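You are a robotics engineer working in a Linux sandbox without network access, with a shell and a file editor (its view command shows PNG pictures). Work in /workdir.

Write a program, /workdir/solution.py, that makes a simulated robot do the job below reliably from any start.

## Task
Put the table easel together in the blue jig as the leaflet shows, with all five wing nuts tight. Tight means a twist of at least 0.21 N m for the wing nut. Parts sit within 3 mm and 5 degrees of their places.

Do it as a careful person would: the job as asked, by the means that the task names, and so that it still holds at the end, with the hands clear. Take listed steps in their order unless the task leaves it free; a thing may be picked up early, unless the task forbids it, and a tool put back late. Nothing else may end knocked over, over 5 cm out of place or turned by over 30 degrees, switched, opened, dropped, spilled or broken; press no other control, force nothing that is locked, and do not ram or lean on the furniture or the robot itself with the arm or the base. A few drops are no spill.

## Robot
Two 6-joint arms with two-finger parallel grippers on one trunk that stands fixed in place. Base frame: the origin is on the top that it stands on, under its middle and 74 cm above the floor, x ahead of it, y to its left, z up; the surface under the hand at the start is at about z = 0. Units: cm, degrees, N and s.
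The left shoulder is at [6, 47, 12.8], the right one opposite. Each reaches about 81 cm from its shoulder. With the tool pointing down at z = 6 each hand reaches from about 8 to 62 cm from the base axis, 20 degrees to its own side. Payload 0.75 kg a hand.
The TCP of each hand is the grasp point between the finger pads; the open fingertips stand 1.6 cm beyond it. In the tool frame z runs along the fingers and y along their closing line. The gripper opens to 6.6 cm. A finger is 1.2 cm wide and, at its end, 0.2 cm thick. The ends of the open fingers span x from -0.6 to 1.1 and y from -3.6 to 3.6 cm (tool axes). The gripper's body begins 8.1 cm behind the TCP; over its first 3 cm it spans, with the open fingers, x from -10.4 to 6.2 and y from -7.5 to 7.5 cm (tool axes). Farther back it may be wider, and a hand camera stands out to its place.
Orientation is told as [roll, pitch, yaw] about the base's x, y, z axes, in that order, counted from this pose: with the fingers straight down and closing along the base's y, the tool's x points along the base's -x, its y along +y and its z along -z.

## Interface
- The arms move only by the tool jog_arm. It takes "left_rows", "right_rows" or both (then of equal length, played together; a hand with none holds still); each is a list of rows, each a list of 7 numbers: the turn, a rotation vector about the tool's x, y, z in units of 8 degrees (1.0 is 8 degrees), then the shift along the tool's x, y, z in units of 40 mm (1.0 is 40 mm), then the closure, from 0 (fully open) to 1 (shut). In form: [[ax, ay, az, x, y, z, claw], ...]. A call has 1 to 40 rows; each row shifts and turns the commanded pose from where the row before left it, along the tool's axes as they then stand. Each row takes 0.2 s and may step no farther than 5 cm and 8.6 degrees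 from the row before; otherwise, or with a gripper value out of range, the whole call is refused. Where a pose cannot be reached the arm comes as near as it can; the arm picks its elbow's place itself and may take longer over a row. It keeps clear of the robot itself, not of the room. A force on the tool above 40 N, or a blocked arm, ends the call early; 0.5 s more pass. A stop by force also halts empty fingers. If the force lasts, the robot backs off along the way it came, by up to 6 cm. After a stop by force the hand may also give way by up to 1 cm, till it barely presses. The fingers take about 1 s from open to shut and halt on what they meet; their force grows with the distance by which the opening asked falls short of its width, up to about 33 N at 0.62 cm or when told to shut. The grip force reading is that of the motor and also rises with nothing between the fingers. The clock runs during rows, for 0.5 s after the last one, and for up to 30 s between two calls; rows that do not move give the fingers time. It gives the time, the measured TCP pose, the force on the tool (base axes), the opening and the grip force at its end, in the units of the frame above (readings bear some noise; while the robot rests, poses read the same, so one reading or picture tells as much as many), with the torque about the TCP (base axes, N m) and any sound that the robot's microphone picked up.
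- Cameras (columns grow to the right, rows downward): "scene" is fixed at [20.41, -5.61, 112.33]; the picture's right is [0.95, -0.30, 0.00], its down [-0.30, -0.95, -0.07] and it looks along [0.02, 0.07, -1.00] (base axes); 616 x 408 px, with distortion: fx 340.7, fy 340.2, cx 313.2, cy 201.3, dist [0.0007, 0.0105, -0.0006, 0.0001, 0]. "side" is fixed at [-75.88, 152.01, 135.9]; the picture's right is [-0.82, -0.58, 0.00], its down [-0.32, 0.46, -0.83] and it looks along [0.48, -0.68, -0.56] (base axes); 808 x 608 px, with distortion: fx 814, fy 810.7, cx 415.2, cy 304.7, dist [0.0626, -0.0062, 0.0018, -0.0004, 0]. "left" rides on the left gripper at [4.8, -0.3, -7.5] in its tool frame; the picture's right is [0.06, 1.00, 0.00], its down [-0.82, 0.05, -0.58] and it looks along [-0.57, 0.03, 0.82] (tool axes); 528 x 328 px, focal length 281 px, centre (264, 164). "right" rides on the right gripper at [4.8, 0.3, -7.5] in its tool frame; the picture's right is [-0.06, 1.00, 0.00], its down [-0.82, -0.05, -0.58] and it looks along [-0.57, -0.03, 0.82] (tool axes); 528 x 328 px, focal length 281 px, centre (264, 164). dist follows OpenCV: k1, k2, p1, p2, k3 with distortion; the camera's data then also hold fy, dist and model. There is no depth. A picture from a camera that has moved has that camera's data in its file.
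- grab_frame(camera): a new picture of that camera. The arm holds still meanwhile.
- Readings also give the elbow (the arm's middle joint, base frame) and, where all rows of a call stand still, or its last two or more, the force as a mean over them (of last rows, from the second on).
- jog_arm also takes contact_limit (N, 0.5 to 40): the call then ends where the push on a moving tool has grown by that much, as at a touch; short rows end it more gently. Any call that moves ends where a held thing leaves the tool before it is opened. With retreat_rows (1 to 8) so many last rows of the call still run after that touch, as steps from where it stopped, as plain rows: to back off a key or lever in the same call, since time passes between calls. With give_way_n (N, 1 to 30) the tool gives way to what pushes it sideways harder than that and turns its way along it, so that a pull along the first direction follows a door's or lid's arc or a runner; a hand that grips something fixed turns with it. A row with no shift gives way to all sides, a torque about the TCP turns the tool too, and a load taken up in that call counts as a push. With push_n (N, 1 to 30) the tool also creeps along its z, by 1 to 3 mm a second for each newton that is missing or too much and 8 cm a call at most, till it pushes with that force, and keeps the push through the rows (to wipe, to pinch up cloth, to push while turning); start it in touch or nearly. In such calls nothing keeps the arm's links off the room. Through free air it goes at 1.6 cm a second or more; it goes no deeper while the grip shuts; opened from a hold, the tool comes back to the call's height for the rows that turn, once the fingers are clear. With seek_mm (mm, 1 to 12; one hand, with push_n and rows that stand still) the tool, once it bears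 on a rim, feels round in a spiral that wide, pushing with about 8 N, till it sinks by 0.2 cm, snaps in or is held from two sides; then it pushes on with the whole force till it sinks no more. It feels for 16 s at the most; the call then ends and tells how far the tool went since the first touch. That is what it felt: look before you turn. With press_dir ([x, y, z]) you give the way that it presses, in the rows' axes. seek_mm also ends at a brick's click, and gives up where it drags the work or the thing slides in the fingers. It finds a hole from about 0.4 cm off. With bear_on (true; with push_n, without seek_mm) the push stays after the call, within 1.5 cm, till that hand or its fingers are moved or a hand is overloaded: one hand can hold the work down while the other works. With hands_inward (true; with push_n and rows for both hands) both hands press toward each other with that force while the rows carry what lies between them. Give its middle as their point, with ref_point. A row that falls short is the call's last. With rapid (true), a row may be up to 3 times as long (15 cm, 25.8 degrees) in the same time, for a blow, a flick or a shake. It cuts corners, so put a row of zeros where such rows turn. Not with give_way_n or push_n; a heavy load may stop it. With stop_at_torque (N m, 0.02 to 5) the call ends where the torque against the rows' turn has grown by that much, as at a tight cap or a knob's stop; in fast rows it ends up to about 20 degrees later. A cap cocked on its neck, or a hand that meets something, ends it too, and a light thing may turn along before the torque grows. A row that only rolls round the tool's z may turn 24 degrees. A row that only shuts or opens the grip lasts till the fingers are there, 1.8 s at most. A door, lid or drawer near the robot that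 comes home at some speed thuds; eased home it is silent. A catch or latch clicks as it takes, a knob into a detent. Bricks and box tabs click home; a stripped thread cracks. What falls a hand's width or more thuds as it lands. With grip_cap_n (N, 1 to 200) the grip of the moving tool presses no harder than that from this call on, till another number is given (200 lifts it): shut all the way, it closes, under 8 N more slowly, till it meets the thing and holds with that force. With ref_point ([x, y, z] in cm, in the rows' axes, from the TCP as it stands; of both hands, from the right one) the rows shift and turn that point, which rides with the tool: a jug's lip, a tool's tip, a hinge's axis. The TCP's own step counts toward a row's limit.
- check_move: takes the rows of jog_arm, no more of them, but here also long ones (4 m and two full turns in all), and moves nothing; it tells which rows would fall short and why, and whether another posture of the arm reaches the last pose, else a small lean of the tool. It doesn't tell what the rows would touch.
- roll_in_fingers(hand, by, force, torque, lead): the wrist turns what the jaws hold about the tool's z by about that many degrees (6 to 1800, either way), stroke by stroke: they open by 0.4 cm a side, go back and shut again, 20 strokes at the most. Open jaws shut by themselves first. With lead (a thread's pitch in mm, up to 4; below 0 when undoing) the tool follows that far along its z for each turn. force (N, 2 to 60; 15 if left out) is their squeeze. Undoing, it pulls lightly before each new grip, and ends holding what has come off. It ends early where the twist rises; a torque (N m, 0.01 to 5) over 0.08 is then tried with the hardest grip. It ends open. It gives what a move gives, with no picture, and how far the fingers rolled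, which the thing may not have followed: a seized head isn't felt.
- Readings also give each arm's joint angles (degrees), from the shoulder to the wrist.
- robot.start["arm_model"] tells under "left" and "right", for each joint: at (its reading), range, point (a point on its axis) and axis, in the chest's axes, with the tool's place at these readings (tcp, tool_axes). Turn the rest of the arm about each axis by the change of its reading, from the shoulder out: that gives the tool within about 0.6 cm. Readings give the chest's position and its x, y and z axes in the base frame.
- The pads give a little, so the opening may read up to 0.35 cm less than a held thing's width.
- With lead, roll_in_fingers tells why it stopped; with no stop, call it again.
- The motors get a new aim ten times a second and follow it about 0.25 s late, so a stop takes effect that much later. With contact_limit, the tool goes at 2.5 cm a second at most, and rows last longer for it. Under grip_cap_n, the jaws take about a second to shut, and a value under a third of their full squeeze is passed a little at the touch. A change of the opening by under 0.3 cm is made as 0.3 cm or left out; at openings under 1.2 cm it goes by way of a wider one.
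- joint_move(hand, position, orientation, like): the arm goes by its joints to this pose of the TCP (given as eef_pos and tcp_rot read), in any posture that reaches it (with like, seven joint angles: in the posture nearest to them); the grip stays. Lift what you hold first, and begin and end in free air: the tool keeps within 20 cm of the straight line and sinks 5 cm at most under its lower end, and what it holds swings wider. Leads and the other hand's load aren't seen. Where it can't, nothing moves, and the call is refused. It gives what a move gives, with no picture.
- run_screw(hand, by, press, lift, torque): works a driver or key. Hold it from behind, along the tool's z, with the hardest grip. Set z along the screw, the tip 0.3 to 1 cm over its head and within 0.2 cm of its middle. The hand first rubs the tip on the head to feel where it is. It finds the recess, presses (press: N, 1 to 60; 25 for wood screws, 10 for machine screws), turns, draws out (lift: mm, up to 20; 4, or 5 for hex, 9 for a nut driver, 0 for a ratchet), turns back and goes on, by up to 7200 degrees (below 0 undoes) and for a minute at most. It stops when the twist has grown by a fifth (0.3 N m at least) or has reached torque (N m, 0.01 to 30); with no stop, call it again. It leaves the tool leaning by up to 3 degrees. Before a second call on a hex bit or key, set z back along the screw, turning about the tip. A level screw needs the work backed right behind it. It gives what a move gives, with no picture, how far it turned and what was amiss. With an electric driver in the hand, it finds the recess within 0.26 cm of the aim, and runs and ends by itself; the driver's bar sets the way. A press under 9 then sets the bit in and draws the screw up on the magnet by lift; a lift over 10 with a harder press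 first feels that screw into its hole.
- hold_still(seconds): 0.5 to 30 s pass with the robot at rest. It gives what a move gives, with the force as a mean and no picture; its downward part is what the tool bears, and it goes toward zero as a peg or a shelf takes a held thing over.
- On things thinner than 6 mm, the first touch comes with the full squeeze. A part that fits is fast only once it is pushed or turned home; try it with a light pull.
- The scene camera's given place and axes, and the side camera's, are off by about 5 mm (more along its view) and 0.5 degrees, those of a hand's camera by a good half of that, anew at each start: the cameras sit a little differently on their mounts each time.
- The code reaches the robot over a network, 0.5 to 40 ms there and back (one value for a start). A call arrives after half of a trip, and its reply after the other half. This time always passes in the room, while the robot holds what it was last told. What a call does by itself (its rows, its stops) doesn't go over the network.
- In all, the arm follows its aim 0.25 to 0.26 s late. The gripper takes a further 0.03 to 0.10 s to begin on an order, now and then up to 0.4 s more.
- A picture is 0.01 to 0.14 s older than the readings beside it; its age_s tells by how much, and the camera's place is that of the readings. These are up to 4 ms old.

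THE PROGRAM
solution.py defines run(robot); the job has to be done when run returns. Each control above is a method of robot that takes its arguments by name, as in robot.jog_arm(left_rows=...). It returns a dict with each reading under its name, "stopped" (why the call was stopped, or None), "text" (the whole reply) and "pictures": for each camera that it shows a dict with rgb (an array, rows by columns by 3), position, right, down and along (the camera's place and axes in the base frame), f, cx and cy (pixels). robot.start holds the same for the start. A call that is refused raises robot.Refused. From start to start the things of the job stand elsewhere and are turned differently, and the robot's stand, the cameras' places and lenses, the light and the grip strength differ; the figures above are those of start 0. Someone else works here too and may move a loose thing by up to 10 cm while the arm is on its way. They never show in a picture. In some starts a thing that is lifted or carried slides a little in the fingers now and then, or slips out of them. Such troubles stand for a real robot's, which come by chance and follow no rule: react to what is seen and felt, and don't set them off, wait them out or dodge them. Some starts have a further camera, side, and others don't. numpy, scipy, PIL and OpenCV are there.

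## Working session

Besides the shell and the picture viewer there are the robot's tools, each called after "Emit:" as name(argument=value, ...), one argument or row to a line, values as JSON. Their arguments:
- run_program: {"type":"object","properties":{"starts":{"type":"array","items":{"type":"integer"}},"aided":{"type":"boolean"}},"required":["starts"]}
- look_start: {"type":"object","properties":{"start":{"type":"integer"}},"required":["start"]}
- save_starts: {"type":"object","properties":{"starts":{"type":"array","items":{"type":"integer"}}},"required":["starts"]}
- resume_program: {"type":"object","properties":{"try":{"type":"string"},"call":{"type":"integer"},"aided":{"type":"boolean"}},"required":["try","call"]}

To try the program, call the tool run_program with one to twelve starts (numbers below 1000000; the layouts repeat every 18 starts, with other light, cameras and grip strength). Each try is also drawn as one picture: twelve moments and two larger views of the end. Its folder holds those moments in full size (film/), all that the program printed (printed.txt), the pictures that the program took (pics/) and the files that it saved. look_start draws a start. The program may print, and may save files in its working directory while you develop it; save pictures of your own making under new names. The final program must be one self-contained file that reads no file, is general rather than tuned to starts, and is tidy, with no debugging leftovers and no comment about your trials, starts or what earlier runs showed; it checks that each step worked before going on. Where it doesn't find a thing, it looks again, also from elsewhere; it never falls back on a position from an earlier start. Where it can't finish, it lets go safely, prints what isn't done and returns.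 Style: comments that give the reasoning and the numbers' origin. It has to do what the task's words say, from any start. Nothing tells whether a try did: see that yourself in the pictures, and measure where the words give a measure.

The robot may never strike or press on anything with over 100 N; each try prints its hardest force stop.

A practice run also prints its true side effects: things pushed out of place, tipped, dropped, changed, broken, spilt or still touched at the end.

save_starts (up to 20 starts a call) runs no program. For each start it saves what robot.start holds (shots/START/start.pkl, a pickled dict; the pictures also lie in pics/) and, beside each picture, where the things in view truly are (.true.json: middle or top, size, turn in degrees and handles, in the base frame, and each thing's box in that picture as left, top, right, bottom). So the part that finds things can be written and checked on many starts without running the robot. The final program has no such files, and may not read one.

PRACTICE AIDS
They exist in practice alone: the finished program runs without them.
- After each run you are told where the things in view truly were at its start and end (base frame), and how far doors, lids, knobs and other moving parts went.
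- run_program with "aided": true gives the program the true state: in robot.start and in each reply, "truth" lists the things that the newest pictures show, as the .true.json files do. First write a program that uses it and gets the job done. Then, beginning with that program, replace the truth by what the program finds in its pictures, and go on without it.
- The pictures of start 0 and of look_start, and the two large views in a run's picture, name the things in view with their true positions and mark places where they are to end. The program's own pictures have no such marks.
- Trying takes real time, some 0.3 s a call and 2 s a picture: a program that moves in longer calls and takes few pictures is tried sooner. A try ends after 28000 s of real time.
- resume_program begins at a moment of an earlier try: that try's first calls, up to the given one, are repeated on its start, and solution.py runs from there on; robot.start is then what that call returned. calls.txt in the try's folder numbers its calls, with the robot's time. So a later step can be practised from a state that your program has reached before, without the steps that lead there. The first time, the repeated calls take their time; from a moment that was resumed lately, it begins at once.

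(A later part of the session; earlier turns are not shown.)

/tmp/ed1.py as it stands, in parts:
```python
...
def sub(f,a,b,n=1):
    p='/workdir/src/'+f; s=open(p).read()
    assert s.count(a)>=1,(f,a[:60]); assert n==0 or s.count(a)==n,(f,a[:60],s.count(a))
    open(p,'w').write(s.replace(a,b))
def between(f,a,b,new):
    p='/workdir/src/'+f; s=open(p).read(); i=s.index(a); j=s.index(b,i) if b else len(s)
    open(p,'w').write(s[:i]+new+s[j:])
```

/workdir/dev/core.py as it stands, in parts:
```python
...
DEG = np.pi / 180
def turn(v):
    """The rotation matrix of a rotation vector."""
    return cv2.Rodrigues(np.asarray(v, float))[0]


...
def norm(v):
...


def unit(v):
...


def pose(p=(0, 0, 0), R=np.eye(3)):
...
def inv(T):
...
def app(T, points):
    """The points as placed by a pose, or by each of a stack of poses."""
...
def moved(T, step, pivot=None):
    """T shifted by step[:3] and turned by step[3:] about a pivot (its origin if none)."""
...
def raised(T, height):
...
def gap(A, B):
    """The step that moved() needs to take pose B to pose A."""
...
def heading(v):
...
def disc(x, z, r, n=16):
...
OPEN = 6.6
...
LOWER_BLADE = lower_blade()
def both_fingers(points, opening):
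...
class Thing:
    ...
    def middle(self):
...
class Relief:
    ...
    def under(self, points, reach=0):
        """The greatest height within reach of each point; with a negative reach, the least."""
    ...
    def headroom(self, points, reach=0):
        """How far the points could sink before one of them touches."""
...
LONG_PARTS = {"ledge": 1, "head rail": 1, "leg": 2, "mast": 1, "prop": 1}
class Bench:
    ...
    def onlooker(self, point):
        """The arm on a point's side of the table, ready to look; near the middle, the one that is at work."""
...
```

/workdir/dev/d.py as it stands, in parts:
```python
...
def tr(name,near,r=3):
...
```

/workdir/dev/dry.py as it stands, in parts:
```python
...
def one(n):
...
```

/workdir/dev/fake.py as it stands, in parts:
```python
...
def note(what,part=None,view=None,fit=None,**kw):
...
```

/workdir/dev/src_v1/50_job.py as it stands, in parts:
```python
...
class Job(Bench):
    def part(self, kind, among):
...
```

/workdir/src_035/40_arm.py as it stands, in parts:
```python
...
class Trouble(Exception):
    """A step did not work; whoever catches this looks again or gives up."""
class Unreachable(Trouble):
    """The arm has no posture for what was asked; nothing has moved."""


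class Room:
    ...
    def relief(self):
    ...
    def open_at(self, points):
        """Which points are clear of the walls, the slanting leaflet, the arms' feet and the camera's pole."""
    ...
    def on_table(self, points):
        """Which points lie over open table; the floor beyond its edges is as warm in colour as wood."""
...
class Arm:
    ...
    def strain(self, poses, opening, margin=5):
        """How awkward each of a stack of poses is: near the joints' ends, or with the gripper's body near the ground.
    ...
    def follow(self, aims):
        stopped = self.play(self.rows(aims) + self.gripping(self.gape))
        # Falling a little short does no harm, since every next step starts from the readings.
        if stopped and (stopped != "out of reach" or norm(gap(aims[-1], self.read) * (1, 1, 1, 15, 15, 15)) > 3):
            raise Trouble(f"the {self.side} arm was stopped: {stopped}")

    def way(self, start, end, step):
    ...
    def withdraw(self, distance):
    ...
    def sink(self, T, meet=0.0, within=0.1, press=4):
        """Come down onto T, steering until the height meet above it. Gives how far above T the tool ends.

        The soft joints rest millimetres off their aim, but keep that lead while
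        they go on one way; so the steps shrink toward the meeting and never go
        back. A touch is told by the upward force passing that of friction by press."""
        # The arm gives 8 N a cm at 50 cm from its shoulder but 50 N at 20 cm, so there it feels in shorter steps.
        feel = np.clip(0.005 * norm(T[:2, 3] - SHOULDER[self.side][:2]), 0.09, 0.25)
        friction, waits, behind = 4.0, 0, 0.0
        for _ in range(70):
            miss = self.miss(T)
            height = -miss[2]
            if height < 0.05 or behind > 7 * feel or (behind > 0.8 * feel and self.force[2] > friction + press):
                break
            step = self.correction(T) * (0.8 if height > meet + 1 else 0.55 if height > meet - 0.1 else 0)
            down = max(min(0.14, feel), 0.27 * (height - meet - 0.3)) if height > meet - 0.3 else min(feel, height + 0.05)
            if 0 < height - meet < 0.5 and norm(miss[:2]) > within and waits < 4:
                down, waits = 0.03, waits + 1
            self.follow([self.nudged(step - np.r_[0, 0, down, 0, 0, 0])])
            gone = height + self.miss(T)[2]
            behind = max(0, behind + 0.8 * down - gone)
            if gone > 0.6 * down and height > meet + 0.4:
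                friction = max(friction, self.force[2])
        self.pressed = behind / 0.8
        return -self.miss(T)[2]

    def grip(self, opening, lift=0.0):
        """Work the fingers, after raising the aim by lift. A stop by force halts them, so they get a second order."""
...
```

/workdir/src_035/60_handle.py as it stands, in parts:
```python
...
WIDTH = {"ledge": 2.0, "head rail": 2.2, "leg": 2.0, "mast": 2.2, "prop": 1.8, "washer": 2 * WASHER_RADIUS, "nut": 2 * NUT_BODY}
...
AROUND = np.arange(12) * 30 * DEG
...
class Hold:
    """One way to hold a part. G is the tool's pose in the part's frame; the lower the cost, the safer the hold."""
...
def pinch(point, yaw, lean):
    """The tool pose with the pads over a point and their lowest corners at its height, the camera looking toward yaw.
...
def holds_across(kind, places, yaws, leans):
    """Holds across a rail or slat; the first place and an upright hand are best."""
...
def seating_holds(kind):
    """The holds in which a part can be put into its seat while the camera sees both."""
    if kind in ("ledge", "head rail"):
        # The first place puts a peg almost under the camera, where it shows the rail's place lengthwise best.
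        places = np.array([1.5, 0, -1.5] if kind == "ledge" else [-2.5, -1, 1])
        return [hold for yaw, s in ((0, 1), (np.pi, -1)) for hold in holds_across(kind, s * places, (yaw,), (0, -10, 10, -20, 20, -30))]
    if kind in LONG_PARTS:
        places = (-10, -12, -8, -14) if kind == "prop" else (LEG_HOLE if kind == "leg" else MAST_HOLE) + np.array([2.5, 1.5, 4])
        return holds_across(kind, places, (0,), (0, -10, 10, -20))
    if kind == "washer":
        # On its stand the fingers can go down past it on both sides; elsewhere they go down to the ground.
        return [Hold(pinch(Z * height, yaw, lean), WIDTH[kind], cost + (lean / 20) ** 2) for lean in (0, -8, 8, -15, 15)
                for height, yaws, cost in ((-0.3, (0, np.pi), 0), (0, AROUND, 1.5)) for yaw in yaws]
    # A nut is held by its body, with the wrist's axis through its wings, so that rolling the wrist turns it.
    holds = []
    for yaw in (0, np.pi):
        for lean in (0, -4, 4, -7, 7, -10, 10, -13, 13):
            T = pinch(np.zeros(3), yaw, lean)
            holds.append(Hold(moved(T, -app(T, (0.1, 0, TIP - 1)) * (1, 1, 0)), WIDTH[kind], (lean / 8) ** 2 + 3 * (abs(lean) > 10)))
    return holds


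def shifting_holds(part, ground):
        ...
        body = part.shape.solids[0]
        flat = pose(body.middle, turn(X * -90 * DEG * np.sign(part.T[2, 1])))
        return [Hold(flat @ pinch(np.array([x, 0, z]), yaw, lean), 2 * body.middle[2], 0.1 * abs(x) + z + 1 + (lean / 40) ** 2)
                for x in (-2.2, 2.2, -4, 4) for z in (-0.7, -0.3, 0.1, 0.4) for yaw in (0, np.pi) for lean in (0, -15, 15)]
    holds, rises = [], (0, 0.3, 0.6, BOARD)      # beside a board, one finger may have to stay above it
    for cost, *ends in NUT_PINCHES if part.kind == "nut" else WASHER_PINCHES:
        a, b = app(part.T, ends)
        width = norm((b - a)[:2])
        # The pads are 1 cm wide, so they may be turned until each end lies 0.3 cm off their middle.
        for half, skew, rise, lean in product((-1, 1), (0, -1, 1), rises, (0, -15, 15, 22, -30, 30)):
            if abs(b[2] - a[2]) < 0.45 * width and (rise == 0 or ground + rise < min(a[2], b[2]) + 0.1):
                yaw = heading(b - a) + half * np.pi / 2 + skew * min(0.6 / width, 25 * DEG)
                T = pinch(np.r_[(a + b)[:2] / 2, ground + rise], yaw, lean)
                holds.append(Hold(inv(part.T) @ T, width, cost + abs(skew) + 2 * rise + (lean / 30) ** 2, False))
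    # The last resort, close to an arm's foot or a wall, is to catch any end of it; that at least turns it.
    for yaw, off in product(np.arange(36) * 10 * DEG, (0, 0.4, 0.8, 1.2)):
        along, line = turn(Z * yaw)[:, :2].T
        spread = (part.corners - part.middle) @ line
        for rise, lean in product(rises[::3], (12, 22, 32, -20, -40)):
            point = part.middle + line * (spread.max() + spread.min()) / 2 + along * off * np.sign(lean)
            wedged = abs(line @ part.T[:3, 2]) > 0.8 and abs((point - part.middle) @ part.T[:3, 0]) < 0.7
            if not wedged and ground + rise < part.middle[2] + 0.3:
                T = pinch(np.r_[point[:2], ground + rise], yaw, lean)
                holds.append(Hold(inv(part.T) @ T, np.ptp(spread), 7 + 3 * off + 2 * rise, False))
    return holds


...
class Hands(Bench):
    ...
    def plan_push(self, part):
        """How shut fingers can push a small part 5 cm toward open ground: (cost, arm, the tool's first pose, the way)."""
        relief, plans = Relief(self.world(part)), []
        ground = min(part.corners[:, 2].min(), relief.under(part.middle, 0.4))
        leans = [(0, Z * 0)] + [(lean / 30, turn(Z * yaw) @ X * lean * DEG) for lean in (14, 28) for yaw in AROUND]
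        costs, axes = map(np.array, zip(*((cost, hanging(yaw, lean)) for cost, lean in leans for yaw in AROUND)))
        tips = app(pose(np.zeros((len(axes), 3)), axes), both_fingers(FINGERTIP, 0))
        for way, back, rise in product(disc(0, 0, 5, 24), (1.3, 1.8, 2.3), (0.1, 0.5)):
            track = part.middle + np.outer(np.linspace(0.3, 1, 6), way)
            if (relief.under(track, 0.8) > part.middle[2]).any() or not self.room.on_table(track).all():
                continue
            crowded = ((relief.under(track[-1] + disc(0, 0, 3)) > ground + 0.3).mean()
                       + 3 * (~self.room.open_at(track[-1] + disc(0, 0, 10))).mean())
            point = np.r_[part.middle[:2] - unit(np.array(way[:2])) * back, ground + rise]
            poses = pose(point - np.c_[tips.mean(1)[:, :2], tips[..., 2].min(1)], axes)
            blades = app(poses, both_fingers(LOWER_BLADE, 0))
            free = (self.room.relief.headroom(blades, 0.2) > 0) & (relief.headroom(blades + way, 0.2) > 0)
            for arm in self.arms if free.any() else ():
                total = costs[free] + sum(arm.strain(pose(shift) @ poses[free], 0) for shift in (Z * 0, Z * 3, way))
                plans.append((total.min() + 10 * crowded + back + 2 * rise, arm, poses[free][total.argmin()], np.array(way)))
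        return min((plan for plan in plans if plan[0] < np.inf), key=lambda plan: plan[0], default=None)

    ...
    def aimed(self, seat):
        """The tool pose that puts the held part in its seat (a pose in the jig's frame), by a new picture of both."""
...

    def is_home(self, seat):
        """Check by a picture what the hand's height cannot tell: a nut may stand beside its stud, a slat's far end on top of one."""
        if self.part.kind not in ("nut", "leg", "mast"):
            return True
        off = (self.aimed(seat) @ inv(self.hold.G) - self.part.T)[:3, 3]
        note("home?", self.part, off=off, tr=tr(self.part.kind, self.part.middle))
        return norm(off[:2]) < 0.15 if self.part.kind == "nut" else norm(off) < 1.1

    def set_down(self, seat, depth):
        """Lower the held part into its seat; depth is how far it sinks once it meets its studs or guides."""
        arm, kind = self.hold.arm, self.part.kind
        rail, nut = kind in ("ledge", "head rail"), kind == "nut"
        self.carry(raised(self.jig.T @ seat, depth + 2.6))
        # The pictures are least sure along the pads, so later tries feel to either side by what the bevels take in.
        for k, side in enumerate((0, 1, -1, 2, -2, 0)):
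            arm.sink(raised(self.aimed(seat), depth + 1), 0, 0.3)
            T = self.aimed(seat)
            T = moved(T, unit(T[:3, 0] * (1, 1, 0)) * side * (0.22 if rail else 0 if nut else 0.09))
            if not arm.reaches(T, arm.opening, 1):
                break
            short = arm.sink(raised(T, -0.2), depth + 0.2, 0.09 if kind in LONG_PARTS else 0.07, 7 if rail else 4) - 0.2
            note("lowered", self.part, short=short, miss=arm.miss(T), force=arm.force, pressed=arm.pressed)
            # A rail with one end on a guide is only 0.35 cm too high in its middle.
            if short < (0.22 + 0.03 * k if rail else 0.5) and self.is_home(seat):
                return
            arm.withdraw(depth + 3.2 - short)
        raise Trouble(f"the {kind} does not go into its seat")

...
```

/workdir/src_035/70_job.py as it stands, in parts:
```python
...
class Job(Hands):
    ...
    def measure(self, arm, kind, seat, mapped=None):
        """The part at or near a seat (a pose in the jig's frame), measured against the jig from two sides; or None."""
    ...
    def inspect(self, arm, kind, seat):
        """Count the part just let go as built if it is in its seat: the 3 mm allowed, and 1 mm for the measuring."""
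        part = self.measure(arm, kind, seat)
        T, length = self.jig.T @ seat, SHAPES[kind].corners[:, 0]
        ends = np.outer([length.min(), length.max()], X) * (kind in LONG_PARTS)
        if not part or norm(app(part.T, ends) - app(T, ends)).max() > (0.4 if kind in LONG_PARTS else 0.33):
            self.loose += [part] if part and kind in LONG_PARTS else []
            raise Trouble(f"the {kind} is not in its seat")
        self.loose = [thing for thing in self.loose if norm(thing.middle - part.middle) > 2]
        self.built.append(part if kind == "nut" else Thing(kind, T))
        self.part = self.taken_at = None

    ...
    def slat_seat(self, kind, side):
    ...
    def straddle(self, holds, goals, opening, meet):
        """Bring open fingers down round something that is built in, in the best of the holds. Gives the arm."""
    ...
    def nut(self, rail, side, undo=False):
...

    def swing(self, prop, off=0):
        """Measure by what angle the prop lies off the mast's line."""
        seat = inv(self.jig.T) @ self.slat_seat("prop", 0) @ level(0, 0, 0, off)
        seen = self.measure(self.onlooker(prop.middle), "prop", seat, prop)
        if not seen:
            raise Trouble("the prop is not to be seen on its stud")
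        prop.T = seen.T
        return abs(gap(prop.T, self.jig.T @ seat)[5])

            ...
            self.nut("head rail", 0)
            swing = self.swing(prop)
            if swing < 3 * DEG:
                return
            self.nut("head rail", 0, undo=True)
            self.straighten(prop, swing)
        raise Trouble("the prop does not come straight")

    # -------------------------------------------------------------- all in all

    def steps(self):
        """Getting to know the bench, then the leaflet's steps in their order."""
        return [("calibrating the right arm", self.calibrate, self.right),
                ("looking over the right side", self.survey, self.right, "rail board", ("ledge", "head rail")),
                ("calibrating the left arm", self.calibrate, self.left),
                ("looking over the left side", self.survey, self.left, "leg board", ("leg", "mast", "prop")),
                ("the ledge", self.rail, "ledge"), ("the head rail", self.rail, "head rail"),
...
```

```bash
cd /workdir/dev && python lg.py 035_207 1143 1156 | cut -c1-170; cd ..;  f(){ grep -n -B$3 -A$4 "$2" runs/035_start$1/notes.txt | cut -c1-190; echo; }; f 207 "^\[1152|^\[1151" 3 3; f 200 "fork has slipped" 5 6; f 206 "fork has slipped" 5 6; f 204 "does not sit in" 5 3; f 200 "did not close on the washer" 3 5
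```

```text
1143 2 [ 23.64 -42.34   3.22] F [1.2 1.1 5.2] M -0.07 op 5.0 q5 -134 d [-0.02  0.01  0.09] 
1144 2 [ 23.65 -42.31   3.11] F [ 0.3 -0.1  4.2] M -0.09 op 5.0 q5 -134 d [-0.   -0.01  0.09] 
1145 2 [ 23.65 -42.33   3.07] F [1.6 0.7 4.5] M -0.08 op 5.0 q5 -134 d [-0.   -0.01  0.09] 
1146 2 [ 23.65 -42.32   2.97] F [ 0.3 -0.1  5. ] M -0.05 op 5.0 q5 -134 d [-0.01 -0.01  0.09] 
1147 2 [ 23.72 -42.31   2.87] F [1.2 0.4 4.5] M -0.06 op 5.0 q5 -134 d [-0.01 -0.01  0.09] 
1148 2 [ 23.71 -42.29   2.72] F [-3.9 -0.6  9.6] M -0.1 op 5.0 q5 -134 d [ 0.14 -0.14  0.09] 
1149 2 [ 23.74 -42.26   2.71] F [-10.5  -2.6  20.3] M -0.15 op 5.06 q5 -134 d [ 0.14 -0.14  0.09] 
1150 2 [ 23.76 -42.24   2.71] F [-17.3  -3.5  32.5] M -0.17 op 5.12 q5 -134 d [ 0.14 -0.14  0.09] 
1151 2 [ 23.78 -42.46   2.75] F [-1.1 -1.6  0. ] M -0.02 op 4.35 q5 -134 d [ 0.01  0.01 -0.17] stopped in row 2 (right hand): the force on the to
1152 1 [ 23.78 -42.48   2.75] F [2.4 0.8 1.4] M -0.06 op 3.11 q5 -133 d [0. 0. 0.] 
1153 6 [ 23.41 -42.65   5.3 ] F [ 0.1 -0.8 -7.4] M 0.09 op 3.11 q5 -133 d [ 0.07  0.15 -2.99] 
1154 40 [ 32.36 -37.82   5.95] F [1.  1.  4.2] M 0.0 op 3.11 q5 113 d [-3.1  -0.26 -0.22] 
1155 2 [ 32.34 -37.79   4.94] F [ 3.2 -0.2  4.5] M -0.03 op 3.11 q5 113 d [ 0.09 -0.02  0.95] 
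1156 2 [ 32.22 -37.81   4.4 ] F [-0.2 -0.4  3. ] M -0.04 op 3.11 q5 113 d [ 0.06 -0.14  0.45] 

248-[1358|1791s] stroke k=7 off=-0.28,-0.02,-1.28 lead=-0.01,0.14,0.00 seen=26.21,2.58,7.67 start=-45.00 tr=[26.6,2.6,7.2]y103.0t0
249-[1361|1800s] stroke k=8 off=-0.33,-0.02,-1.45 lead=-0.03,0.13,0.01 seen=26.21,2.58,7.67 start=-45.00 tr=[26.6,2.7,7.2]y-79.0t0
250-[1365|1808s] stroke k=9 off=-0.20,-0.04,-1.37 lead=-0.01,0.12,0.00 seen=26.20,2.58,7.65 start=-45.00 tr=[26.6,2.6,7.1]y108.0t0
251-[1368|1816s] stroke k=10 off=-0.33,0.04,-1.58 lead=-0.01,0.14,0.00 seen=26.20,2.58,7.65 start=-45.00 tr=[26.6,2.7,7.1]y-70.0t0
252-[1371|1823s] stroke k=11 off=-0.25,-0.01,-1.53 lead=0.00,0.13,-0.00 seen=26.20,2.58,7.65 start=-45.00 tr=[26.6,2.6,7.0]y120.0t0
253:[1379|1836s] TROUBLE step=the ledge's left nut why=the fork has slipped off the nut
254-[1391|1860s] measured nut #135 score=0.79 gap=-0.01,0.02,0.06,0.11,0.30,154.51 second=#134 tr=[26.6,2.6,7.0]y-26.0t0
255-[1414|1885s] stroke k=0 off=-0.03,0.04,-0.69 lead=-0.01,0.02,0.00 seen=26.00,2.68,7.80 start=-87.60 tr=[26.6,2.6,7.0]y-26.0t0
256-[1420|1892s] tight k=0 M=0.70 off=-0.10,-0.12,-0.33 op=1.53 lean=0.39
257-[1426|1903s] measured nut #137 score=0.81 gap=-0.02,0.04,0.00,0.20,-0.21,126.71 second=#136 tr=[26.5,2.6,7.0]y-54.0t0
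258-[1426|1903s] CHECKPOINT 11 
259-[1430|1913s] nut? nut #138 rating=2.60 score=0.68 rest=0.04 p=27.82,-42.32,1.68 tilt=115.01 roll=-0.04 tr=[28.2,-42.6,1.6]y-116.0t115

226-[1212|1687s] stroke k=8 off=-0.08,0.01,-0.53 lead=-0.11,0.16,0.00 seen=21.38,7.74,7.75 start=-45.00 tr=[21.7,7.9,7.2]y-52.0t0
227-[1216|1694s] stroke k=9 off=0.09,0.07,-0.91 lead=-0.10,0.17,0.00 seen=21.39,7.83,7.86 start=-45.00 tr=[21.7,7.9,7.2]y127.0t0
228-[1219|1702s] stroke k=10 off=0.02,0.09,-0.55 lead=-0.10,0.19,0.00 seen=21.39,7.83,7.86 start=-45.00 tr=[21.7,7.9,7.1]y-52.0t0
229-[1222|1709s] stroke k=11 off=0.08,-0.00,-0.59 lead=-0.08,0.18,0.00 seen=21.39,7.83,7.86 start=-45.00 tr=[21.7,7.9,7.1]y125.0t0
230-[1226|1716s] stroke k=12 off=-0.01,0.05,-0.64 lead=-0.10,0.19,0.00 seen=21.37,7.84,7.84 start=-45.00 tr=[21.7,8.0,7.0]y-56.0t0
231:[1228|1721s] TROUBLE step=the ledge's left nut why=the fork has slipped off the nut
232-[1241|1747s] measured nut #124 score=0.88 gap=-0.03,-0.03,0.01,0.29,0.19,46.58 second=#123 tr=[21.7,7.8,7.0]y-133.0t0
233-[1268|1775s] settle k=1 off=-0.21,-0.22,0.00 lead=-0.20,-0.18,0.00
234-[1269|1777s] settle k=2 off=-0.07,-0.13,0.00 lead=-0.22,-0.24,0.00
235-[1269|1777s] stroke k=0 off=-0.07,-0.13,-0.23 lead=-0.22,-0.24,0.00 seen=21.52,7.80,7.81 start=64.94 tr=[21.7,7.8,7.0]y-133.0t0
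236-[1274|1783s] tight k=0 M=0.45 off=0.26,-0.02,0.42 op=1.65 lean=0.02
237-[1280|1795s] measured nut #126 score=0.85 gap=-0.03,-0.04,-0.03,0.53,-0.10,8.36 second=#125 tr=[21.7,7.8,7.0]y-172.0t0

193-[1104|1422s] plan nut arm=right cost=0.38 at=0.05,0.00,1.72 lean=4.02 then=4.00 rest=0.00 to=39.62,-0.87,8.18 w=1.36 open=3.16
194-[1106|1430s] hover nut 0.73/62 #111 area=2.13 moved=-0.03,-0.03,-0.00
195-[1123|1446s] gripped nut short=0.06 opening=1.23 miss=0.05,0.03,-0.05,-0.24,0.42,-0.15 pressed=0.26 F=8.10
196-[1126|1452s] held nut 0.18/45 #112 marks=0.20 G=0.01,-0.00,-0.01,-0.02,-0.67,-0.80
197-[1126|1452s] held nut 0.28/32 #113 marks=0.29 G=0.30,0.01,-0.07,0.93,18.27,12.95
198:[1126|1452s] TROUBLE step=the middle nut why=the nut does not sit in the fingers as it should
199-[1142|1470s] laid nut short=0.00 pressed=0.26 opening=1.18 F=15.30
200-[1152|1485s] lumps at=34,-29,1 34,-43,1 40,-41,1
201-[1156|1494s] nut? nut #114 rating=2.63 score=0.73 rest=0.20 p=39.52,-41.32,1.64 tilt=115.03 roll=0.03 tr=[39.0,-42.0,1.6]y-47.0t115

113-[676|768s] plan washer arm=right cost=1.50 at=0.17,0.29,1.67 lean=0.00 then=0.00 rest=0.00 to=43.90,-6.42,6.55 w=1.80 open=3.60
114-[678|771s] hover washer #77 score=0.89 moved=-0.07,-0.04,0.00
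115-[695|787s] gripped washer short=-0.01 opening=3.20 miss=0.01,0.07,0.03,-0.22,0.11,-0.06 pressed=0.01 F=5.50
116:[695|787s] TROUBLE step=the washer why=the fingers did not close on the washer
117-[703|802s] lumps at=48,-41,1 50,-51,0 48,-24,0
118-[707|810s] washer? washer #79 scores=0.89,0.95 a=46.72,-44.77,2.08 b=46.63,-44.64,2.08 second=#78
119-[707|810s] plan washer arm=right cost=0.80 at=0.33,0.00,1.37 lean=0.00 then=0.00 rest=0.00 to=43.90,-6.42,6.55 w=1.80 open=3.00
120-[709|813s] hover washer #80 score=0.87 moved=-0.00,-0.04,0.00
121-[725|828s] gripped washer short=0.05 opening=1.67 miss=0.01,-0.07,-0.04,-0.27,0.03,0.02 pressed=0.00 F=5.50
```

```bash
cd /workdir/dev && python vw.py 2 1.2 035_204:112-,112,111 035_205:4- >/dev/null; cd ..; sed -n 1,45p runs/035_start205/notes.txt | cut -c1-200
```

```text
[14|23s] calibrated n=6 misfit=0.72 jig=34.24,-6.04
[22|34s] board rail board 0.81/539 share=0.8752366900444031 p=38.37,-38.24,0.92 yaw=-0.58
[22|34s] oblong #1 share=0.74 p=31.25,-35.07,2.00 yaw=6.00
[26|41s] is head rail #3 p=31.45,-35.01,2.90 tilt=0.14 all=hea0.72 hea0.16 hea0.12 led0.11 second=#2
[26|41s] oblong #4 share=0.46 p=37.25,-21.32,2.00 yaw=2.00
[30|48s] is ledge #6 p=37.53,-21.21,1.04 tilt=90.26 all=led0.65 led0.58 led0.32 led0.20 second=#5
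[30|48s] lumps at=19,-32,0 29,-49,1 28,-44,1 43,-48,1 38,-47,1
[44|73s] calibrated n=6 misfit=0.65 jig=34.24,-6.04
[52|84s] board leg board 0.74/415 share=0.8614261746406555 p=34.17,28.36,0.57 yaw=3.27
[52|84s] oblong #7 share=0.77 p=36.75,18.68,2.00 yaw=22.00
[56|93s] is prop #9 p=36.23,18.41,1.59 tilt=0.13 all=pro0.98 pro0.47 leg0.29 mas0.26 second=#8
[56|93s] oblong #10 share=0.74 p=34.25,31.18,2.00 yaw=4.00
[60|101s] is leg #12 p=33.88,31.12,1.71 tilt=0.11 all=leg0.95 leg0.53 mas0.31 mas0.27 second=#11
[60|101s] oblong #13 share=0.73 p=34.00,36.68,2.00 yaw=4.00
[64|109s] is leg #15 p=33.56,36.69,1.70 tilt=0.23 all=leg0.98 leg0.52 mas0.28 mas0.27 second=#14
[64|109s] oblong #16 share=0.55 p=34.00,25.43,2.00 yaw=4.00
[68|115s] is mast #18 p=34.28,25.55,1.72 tilt=0.15 all=mas0.89 mas0.47 second=#17
[68|115s] lumps at=23,27,1
[68|115s] CHECKPOINT 0 
[68|115s] shift ledge arm=right cost=3.01 at=-1.87,1.77,1.70 lean=0.26 then=0.00 rest=90.00 to=34.24,-6.04,2.60 w=3.40 open=4.20
[71|125s] hover ledge 0.43/122 #19 marks=0.42 moved=-0.28,0.06,0.01
[71|125s] TROUBLE step=the ledge why=the ledge is no longer where it was
[79|140s] still? head rail rating=0.81 moved=0.13
[79|140s] oblong #20 share=0.50 p=37.50,-23.15,2.00 yaw=0.00
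[83|147s] is ledge #22 p=37.45,-21.14,1.04 tilt=90.14 all=led0.55 led0.50 led0.35 led0.33 second=#21
[83|147s] oblong #23 share=0.47 p=37.75,-21.15,2.00 yaw=0.00
[87|153s] is ledge #25 p=37.49,-21.30,1.41 tilt=90.44 all=led0.63 led0.38 led0.33 led0.24 second=#24
[87|153s] lumps at=20,-32,0
[87|153s] shift ledge arm=right cost=1.71 at=2.53,1.77,1.70 lean=1.45 then=0.00 rest=90.00 to=34.24,-6.04,2.60 w=3.40 open=5.20
[89|157s] hover ledge 0.54/111 #26 marks=0.30 moved=0.05,0.09,0.02
[107|174s] gripped ledge short=0.04 opening=3.50 miss=0.10,-0.10,0.10,0.25,0.27,0.10 pressed=0.18 F=4.30
[125|201s] laid ledge short=0.03 pressed=0.56 opening=3.35 F=12.10
[127|203s] shift ledge arm=right cost=0.51 at=0.00,0.96,5.00 lean=50.46 then=40.00 rest=0.00 to=34.24,-6.04,4.25 w=0.50 open=2.30
[129|209s] hover ledge 0.00/41 #27 marks=0.00 moved=-0.04,-0.00,-0.00
[129|209s] TROUBLE step=the ledge why=the ledge is no longer where it was
[137|222s] oblong #28 share=0.47 p=29.81,-4.94,2.00 yaw=2.00
[141|228s] is ledge #30 p=30.78,-6.93,3.78 tilt=89.72 all=led0.77 led0.63 led0.34 led0.34 second=#29
[141|228s] shift ledge arm=right cost=0.97 at=0.00,0.96,5.00 lean=49.99 then=30.00 rest=10.00 to=34.24,-6.04,4.35 w=0.50 open=2.30
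[143|232s] hover ledge 0.83/69 #31 marks=0.45 moved=-0.00,0.18,0.04
[160|248s] gripped ledge short=-0.03 opening=0.50 miss=-0.00,-0.03,0.08,-0.16,0.31,0.23 pressed=0.01 F=2.70
[172|266s] laid ledge short=0.09 pressed=0.00 opening=0.50 F=2.00
[174|268s] plan ledge arm=right cost=0.00 at=1.83,0.00,3.57 lean=0.00 then=0.00 rest=0.00 to=25.24,-6.19,4.25 w=2.00 open=3.80
[176|273s] hover ledge 0.93/106 #32 marks=0.77 moved=-0.10,0.07,0.04
[192|288s] gripped ledge short=0.05 opening=1.95 miss=0.02,-0.11,0.26,0.32,0.33,-0.08 pressed=0.09 F=3.80
[195|293s] held ledge 0.87/68 #33 marks=0.63 G=-0.07,-0.01,-0.07,-0.03,-0.58,0.12
```

View /workdir/v/a.png

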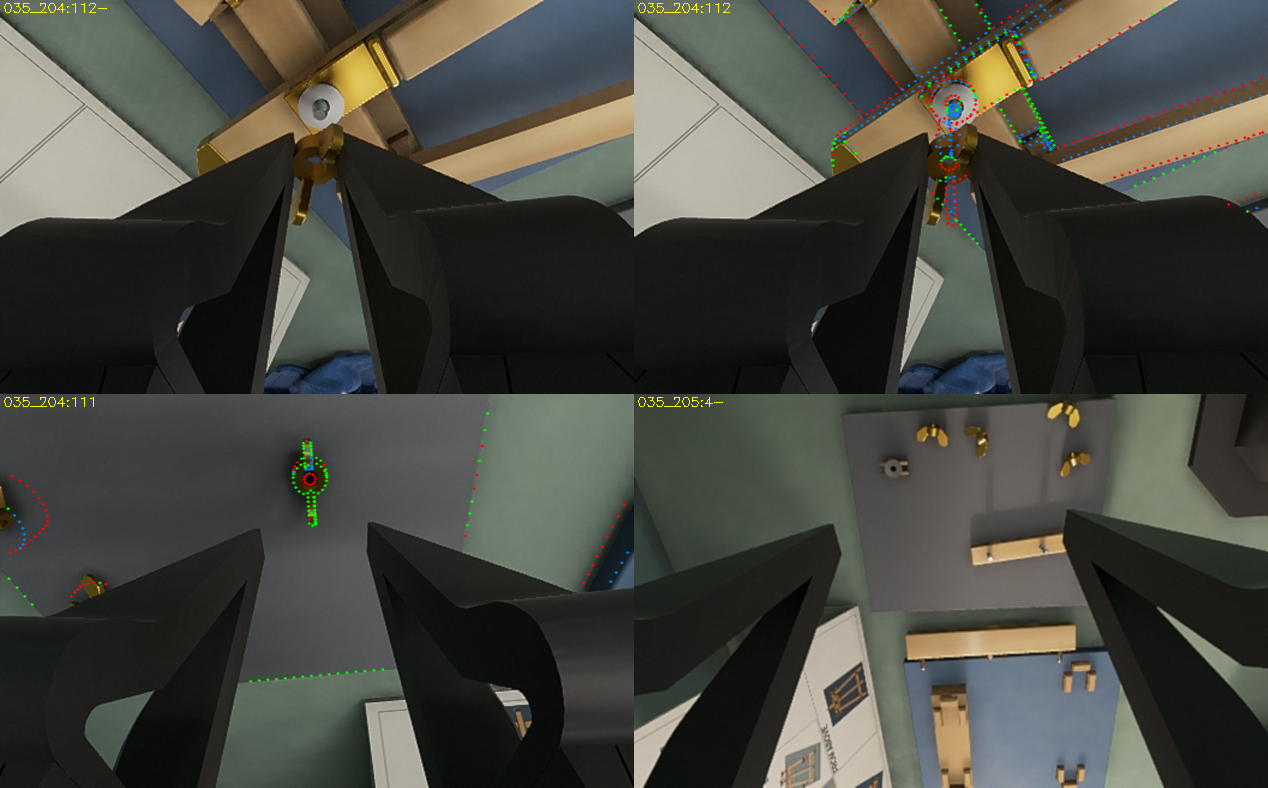

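```bash
cd /workdir && cat > /tmp/p2.py <<'EOF'
import sys; sys.path.insert(0,'/tmp')
from ed1 import *
f='60_handle.py'
sub(f,'''        # The pads are 1 cm wide, so they may be turned until each end lies 0.3 cm off their middle.
        for half, skew, rise, lean in product((-1, 1), (0, -1, 1), rises, (0, -15, 15, 22, -30, 30)):
            if abs(b[2] - a[2]) < 0.45 * width and (rise == 0 or ground + rise < min(a[2], b[2]) + 0.1):
                yaw = heading(b - a) + half * np.pi / 2 + skew * min(0.6 / width, 25 * DEG)
                T = pinch(np.r_[(a + b)[:2] / 2, ground + rise], yaw, lean)
                holds.append(Hold(inv(part.T) @ T, width, cost + abs(skew) + 2 * rise + (lean / 30) ** 2, False))
''','''        # The pads are 1 cm wide, so they may be turned or shifted until each end lies 0.3 cm off their middle.
        for half, (skew, off), rise, lean in product((-1, 1), ((0, 0), (-1, 0), (1, 0), (0, -1), (0, 1)), rises, (0, -15, 15, 22, -30, 30)):
            if abs(b[2] - a[2]) < 0.45 * width and (rise == 0 or ground + rise < min(a[2], b[2]) + 0.1):
                yaw = heading(b - a) + half * np.pi / 2 + skew * min(0.6 / width, 25 * DEG)
                T = pinch(np.r_[(a + b)[:2] / 2, ground + rise] + turn(Z * yaw) @ X * 0.3 * off, yaw, lean)
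                holds.append(Hold(inv(part.T) @ T, width, cost + abs(skew) + 1.5 * abs(off) + 2 * rise + (lean / 30) ** 2, False))
''')
sub(f,'''    for yaw, off in product(np.arange(36) * 10 * DEG, (0, 0.4, 0.8, 1.2)):
''','''    for yaw, off in product(np.arange(36) * 10 * DEG, np.arange(-3, 4) * 0.4):
''')
sub(f,'''        for rise, lean in product(rises[::3], (12, 22, 32, -20, -40)):
            point = part.middle + line * (spread.max() + spread.min()) / 2 + along * off * np.sign(lean)
            wedged = abs(line @ part.T[:3, 2]) > 0.8 and abs((point - part.middle) @ part.T[:3, 0]) < 0.7
            if not wedged and ground + rise < part.middle[2] + 0.3:
                T = pinch(np.r_[point[:2], ground + rise], yaw, lean)
                holds.append(Hold(inv(part.T) @ T, np.ptp(spread), 7 + 3 * off + 2 * rise, False))
''','''        point = part.middle + line * (spread.max() + spread.min()) / 2 + along * off
        wedged = abs(line @ part.T[:3, 2]) > 0.8 and abs((point - part.middle) @ part.T[:3, 0]) < 0.7
        for rise, lean in product(rises[::3], (0, 12, 22, 32, -20, -40)):
            if not wedged and ground + rise < part.middle[2] + 0.3:
                T = pinch(np.r_[point[:2], ground + rise], yaw, lean)
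                holds.append(Hold(inv(part.T) @ T, np.ptp(spread), 7 + 3 * abs(off) + 2 * rise, False))
''')
sub(f,"(0, AROUND, 1.5))","(0.08, AROUND, 1.5))")
between(f,'''        for way, back, rise in product(disc(0, 0, 5, 24)''','''        return min((plan for plan in plans''','''        for way in np.array(disc(0, 0, 5, 24)):
            track = part.middle + np.outer(np.linspace(0.3, 1, 6), way)
            if (relief.under(track, 0.6) > part.middle[2]).any() or not self.room.on_table(track).all():
                continue
            crowded = ((relief.under(track[-1] + disc(0, 0, 3)) > ground + 0.3).mean()
                       + 3 * (~self.room.open_at(track[-1] + disc(0, 0, 10))).mean())
            for back, aside, rise in product((1.3, 1.8, 2.3), (0, -0.5, 0.5), (0.1, 0.5)):
                point = np.r_[(part.middle - unit(way) * back + np.cross(Z, unit(way)) * aside)[:2], ground + rise]
                poses = pose(point - np.c_[tips.mean(1)[:, :2], tips[..., 2].min(1)], axes)
                blades = app(poses, both_fingers(LOWER_BLADE, 0))
                free = (self.room.relief.headroom(blades, 0.2) > 0) & (relief.headroom(blades + way, 0.2) > 0)
                for arm in self.arms if free.any() else ():
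                    total = costs[free] + sum(arm.strain(pose(shift) @ poses[free], 0) for shift in (Z * 0, Z * 3, way))
                    plans.append((total.min() + 10 * crowded + back + 2 * (rise + abs(aside)), arm, poses[free][total.argmin()], way))
''')
between(f,'''    def is_home(self, seat):''','''    def set_down(''','''    def is_home(self, seat, tries):
        """Check by a picture what the hand's height cannot tell: a nut may stand beside its stud, a slat's far end on top of one."""
        if self.part.kind in ("ledge", "head rail", "washer"):
            return True
        off = (self.aimed(seat) @ inv(self.hold.G) - self.part.T)[:3, 3]
        note("home?", self.part, off=off, tr=tr(self.part.kind, self.part.middle))
        # The tall ledge rocks in its guides, so that a nut which is on one of its studs may be 0.2 cm off.
        return norm(off[:2]) < 0.17 + 0.03 * tries if self.part.kind == "nut" else norm(off) < 0.45 + 0.1 * tries

''')
sub(f,"enumerate((0, 1, -1, 2, -2, 0))","enumerate((0, 1, -1, 0, 2, -2))")
sub(f,"(0.22 if rail else 0 if nut else 0.09))",'(0 if nut else 0.17 if rail or kind == "prop" else 0.09))')
sub(f,"self.is_home(seat):","self.is_home(seat, k):")
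f='40_arm.py'
sub(f,'''    """The arm has no posture for what was asked; nothing has moved."""''','''    """The arm has no posture for what was asked."""''')
sub(f,'''        # Falling a little short does no harm, since every next step starts from the readings.
        if stopped and (stopped != "out of reach" or norm(gap(aims[-1], self.read) * (1, 1, 1, 15, 15, 15)) > 3):
            raise Trouble(f"the {self.side} arm was stopped: {stopped}")
''','''        if stopped and stopped != "out of reach":
            raise Trouble(f"the {self.side} arm was {stopped}")
        # Falling a little short does no harm, since every next step starts from the readings.
        if stopped and norm(gap(aims[-1], self.read) * (1, 1, 1, 15, 15, 15)) > 3:
            raise Unreachable(f"the {self.side} arm does not get to {np.round(aims[-1][:3, 3])}")
''')
sub(f,'''            if height < 0.05 or behind > 7 * feel or (behind > 0.8 * feel and self.force[2] > friction + press):
''','''            if height < 0.05 or behind > 7 * feel or self.force[2] > friction + press * (1 if behind > 0.8 * feel else 3):
''')
f='70_job.py'
sub(f,'''        """Count the part just let go as built if it is in its seat: the 3 mm allowed, and 1 mm for the measuring."""
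''','''        """Count the part just let go as built if it is in its seat: the 3 mm allowed, and 1 mm for the measuring.

        Heights are measured less surely, but a long part that has missed its seat lies 7 mm too high at one end."""
''')
sub(f,'''        if not part or norm(app(part.T, ends) - app(T, ends)).max() > (0.4 if kind in LONG_PARTS else 0.33):
''','''        allowed = (0.4, 0.4, 0.55) if kind in LONG_PARTS else 0.33
        if not part or norm((app(part.T, ends) - app(T, ends)) / allowed).max() > 1:
''')
between(f,'''    def swing(self, prop''','''    # -------------------------------------------------------------- all in all''','''    def astray(self, prop):
        """Measure by what angles the prop's leg stands up from the mast and lies off its line."""
        seat = inv(self.jig.T) @ self.slat_seat("prop", 0)
        seen = self.measure(self.onlooker(prop.middle), "prop", seat, prop)
        if not seen:
            raise Trouble("the prop is not to be seen on its stud")
        self.part, prop.T = prop, seen.T
        return -seen.T[2, 0], abs(gap(prop.T, self.jig.T @ seat)[5])

    def straighten(self, prop, swing):
        """Close the fingers over the prop's place, which swings it back. Open, they leave it 2.4 cm to either side."""
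        holds = holds_across("prop", (-np.clip(1.8 / np.tan(swing), 4.5, 12),), (0, np.pi), (0, -10, 10, -20))
        arm = self.straddle(holds, [self.slat_seat("prop", 0)], OPEN, 0.8)
        arm.grip(WIDTH["prop"])
        note("squeezed", op=arm.opening, F=arm.force, tr=tr("prop", prop.middle, 30), jig=tr("jig", prop.middle, 30))
        arm.grip(OPEN)
        arm.withdraw(4)
        prop.T = self.slat_seat("prop", 0)

    def fold(self, prop):
        """Press the prop's leg down on the mast with shut fingers, for its stiff hinge stays where it was pushed."""
        holds = holds_across("prop", (-13,), (0, np.pi), (0, -10, 10, -20))
        prop.T = self.slat_seat("prop", 0)
        # A hold has the fingertips 0.65 cm below the leg's top.
        self.straddle(holds, [raised(prop.T, 0.6)], 0, 1.5).withdraw(4)
        note("folded", tr=tr("prop leg", prop.middle, 30))

    def middle_nut(self):
        """The prop hangs on this stud alone. A finger may swing it aside, and the tight nut would lock it so."""
        prop = next(thing for thing in self.built if thing.kind == "prop")
        for _ in range(3):
            self.nut("head rail", 0)
            rise, swing = self.astray(prop)
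            note("astray", rise=rise / DEG, swing=swing / DEG, tr=tr("prop leg", prop.middle, 30))
            if rise > 1.2 * DEG:
                self.fold(prop)
            if swing < 3 * DEG:
                return
            self.nut("head rail", 0, undo=True)
            self.part = prop
            self.straighten(prop, swing)
        raise Trouble("the prop does not come straight")

''')
EOF
python /tmp/p2.py && python dev/build.py core && cd dev && time python t48.py 2>&1 | tail -12; grep -h "measured prop" ../runs/035_start*/notes.txt | sed -E 's/.*gap=([^ ]*) .*/\1/' | tr '\n' ' '
```

```text
<string>:58: DeprecationWarning: Pickle, copy, and deepcopy support will be removed from itertools in Python 3.14.
[[  0.02   0.45   0.89  17.16]
 [  1.    -0.02  -0.01 -38.32]
 [  0.01   0.89  -0.45   0.91]
 [  0.     0.     0.     1.  ]] [ 17.94 -38.33   0.52] [ 0.01 -0.5   0.15 -0.22 -1.85  1.85] [ 0.    0.   -0.18] [('rail board', array([ 32.87, -34.13,  -0.03])), ('leg board', array([33.04, 34.25, -0.  ])), ('nut', array([ 17.16, -38.32,   0.91]))]
1692
Counter({('fingers', np.True_): 1186, ('fingers', False): 345, ('wall', np.True_): 91, ('foot', np.True_): 37, ('joint2', np.True_): 10, ('wall', False): 9, ('joint5', np.True_): 8, ('foot', False): 6})
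None
[31.24 -1.71]
-0.04,-0.01,0.13,-0.49,-1.00,0.45 0.02,0.03,-0.06,-0.46,0.07,0.10 -0.04,-0.02,-0.01,-0.49,0.18,-0.15 0.02,0.03,0.02,-0.50,-0.06,13.56 0.07,-0.02,-0.05,-0.46,-0.28,-0.18 -0.04,-0.02,0.07,0.00,-0.42,0.12 -0.06,-0.03,0.02,-0.35,0.43,0.31 -0.07,0.01,0.00,-0.03,-0.44,0.47 -0.02,0.03,-0.03,-0.38,-0.12,-0.01 -0.10,0.08,0.47,-0.42,-1.89,0.56 -0.11,0.03,0.05,-0.03,-0.77,0.41 -0.02,-0.03,-0.09,-0.14,1.08,-0.84 -0.02,0.00,0.11,-0.00,-0.56,0.30 0.06,-0.01,-0.11,-0.52,0.08,12.02 0.05,-0.08,-0.05,-0.56,-0.28,-0.97 0.04,-0.03,0.10,-0.61,-0.64,0.45 0.02,0.05,-0.10,-0.33,-0.04,0.02 -0.01,0.03,-0.01,-0.01,-0.55,-0.07 -0.01,0.01,0.00,-0.26,-0.11,-0.02 -0.06,-0.02,-0.11,-0.17,0.42,-0.35 -0.06,0.13,-0.11,-0.20,-0.02,0.80 -0.02,-0.02,0.06,-0.23,-0.62,0.11 0.05,0.07,-0.07,-0.43,0.10,0.30 -0.22,-0.18,1.29,-0.12,-3.78,-0.37 -0.03,-0.08,0.00,-0.28,0.20,-0.07 0.02,-0.00,-0.04,-0.26,-0.47,-0.31 -0.12,-0.02,0.04,-0.25,-0.46,0.31 -0.02,0.02,-0.01,-0.34,-0.38,-0.16 
real	0m1.845s
user	0m1.623s
sys	0m0.097s
```

```bash
cd /workdir; ls; wc -l src/*; cat dev/t48.py; cat dev/build.py
```

```text
dev
pics
runs
shots
solution.py
src
src_027
src_029
src_035
start0
v
   132 src/10_space.py
   232 src/20_shapes.py
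   180 src/30_sight.py
   263 src/35_find.py
   355 src/40_arm.py
   282 src/50_look.py
   454 src/60_handle.py
   288 src/70_job.py
  2186 total
exec(open('/workdir/dev/dry.py').read().split("def one(n)")[0])
def load(run,ck,v):
    class Rb: start=pickle.load(open('/workdir/shots/0/start.pkl','rb'))
    b=Job(Rb); D='/workdir/runs/'+run.replace('_','_start'); restore(b,f'{D}/ck_{ck}.pkl')
    W=pickle.load(open(f'{D}/v{v:03d}.pkl','rb'))[6]
    part=[Thing(k,T) for k,T,p in W if p][0]
    b.loose=[part]+[Thing(k,T) for k,T,p in W if not p and k in('lump','nut') and T[2,3]<4]
    return b,part
if __name__=='__main__':
    b,part=load('035_198',11,138); a=b.right
    print(part.T,part.middle,a.offsets/DEG,a.shift,[(t.kind,t.T[:3,3]) for t in b.boards+b.loose])
    relief=Relief(b.world(part)); ground=0
    H=shifting_holds(part,0); print(len(H))
    from collections import Counter
    C=Counter()
    for h in H:
        T=part.T@h.G; q=a.joints(T[None])[0]; play=np.minimum(q-LOWEST,HIGHEST-q)/DEG
        why=('fingers' if relief.headroom(app(T,both_fingers(LOWER_BLADE,h.width+.8)))<-.12 else 'joint%d'%play.argmin() if play.min()<5 else 'wall' if not b.room.open_at(app(T,hand_points(h.width+1.2))).all()
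             else 'elbow' if elbow_of('right',q)[1]<b.room.jig[1]-50.4 else 'foot' if not b.room.spares_arm('right',q,h.width+1.2,.2) else 'body' if relief.headroom(app(T,BODY),1)<.7 else 'ok' if b.strain(replace(h,arm=a),part.T[None])[0]<np.inf else 'lifted')
        C[why,h.cost>=7]+=1
    print(C); print(b.plan_push(part)); print(b.room.jig)
import sys,glob,re
parts=sorted(glob.glob('/workdir/src/*.py'))
src=''.join(open(f).read() for f in parts)
open('/workdir/dev/core.py','w').write(src)
if len(sys.argv)>1 and sys.argv[1]!='core':
    if sys.argv[1]!='final':
        src+='\n'+open('/workdir/dev/logw.py').read().replace('class Logged','import pickle\nclass Logged')
        for x in sys.argv[1:]: src+='\n'+open(f'/workdir/dev/{x}.py').read()
    else:
        src=''.join(l for l in src.splitlines(True) if not re.match(r'\s*(if .*: )?(note|dump)\(',l))
        assert not re.search(r'\b(note|dump|tr|why_route)\(|traceback',src)
    open('/workdir/solution.py','w').write(src)
    compile(src,'solution.py','exec')
```

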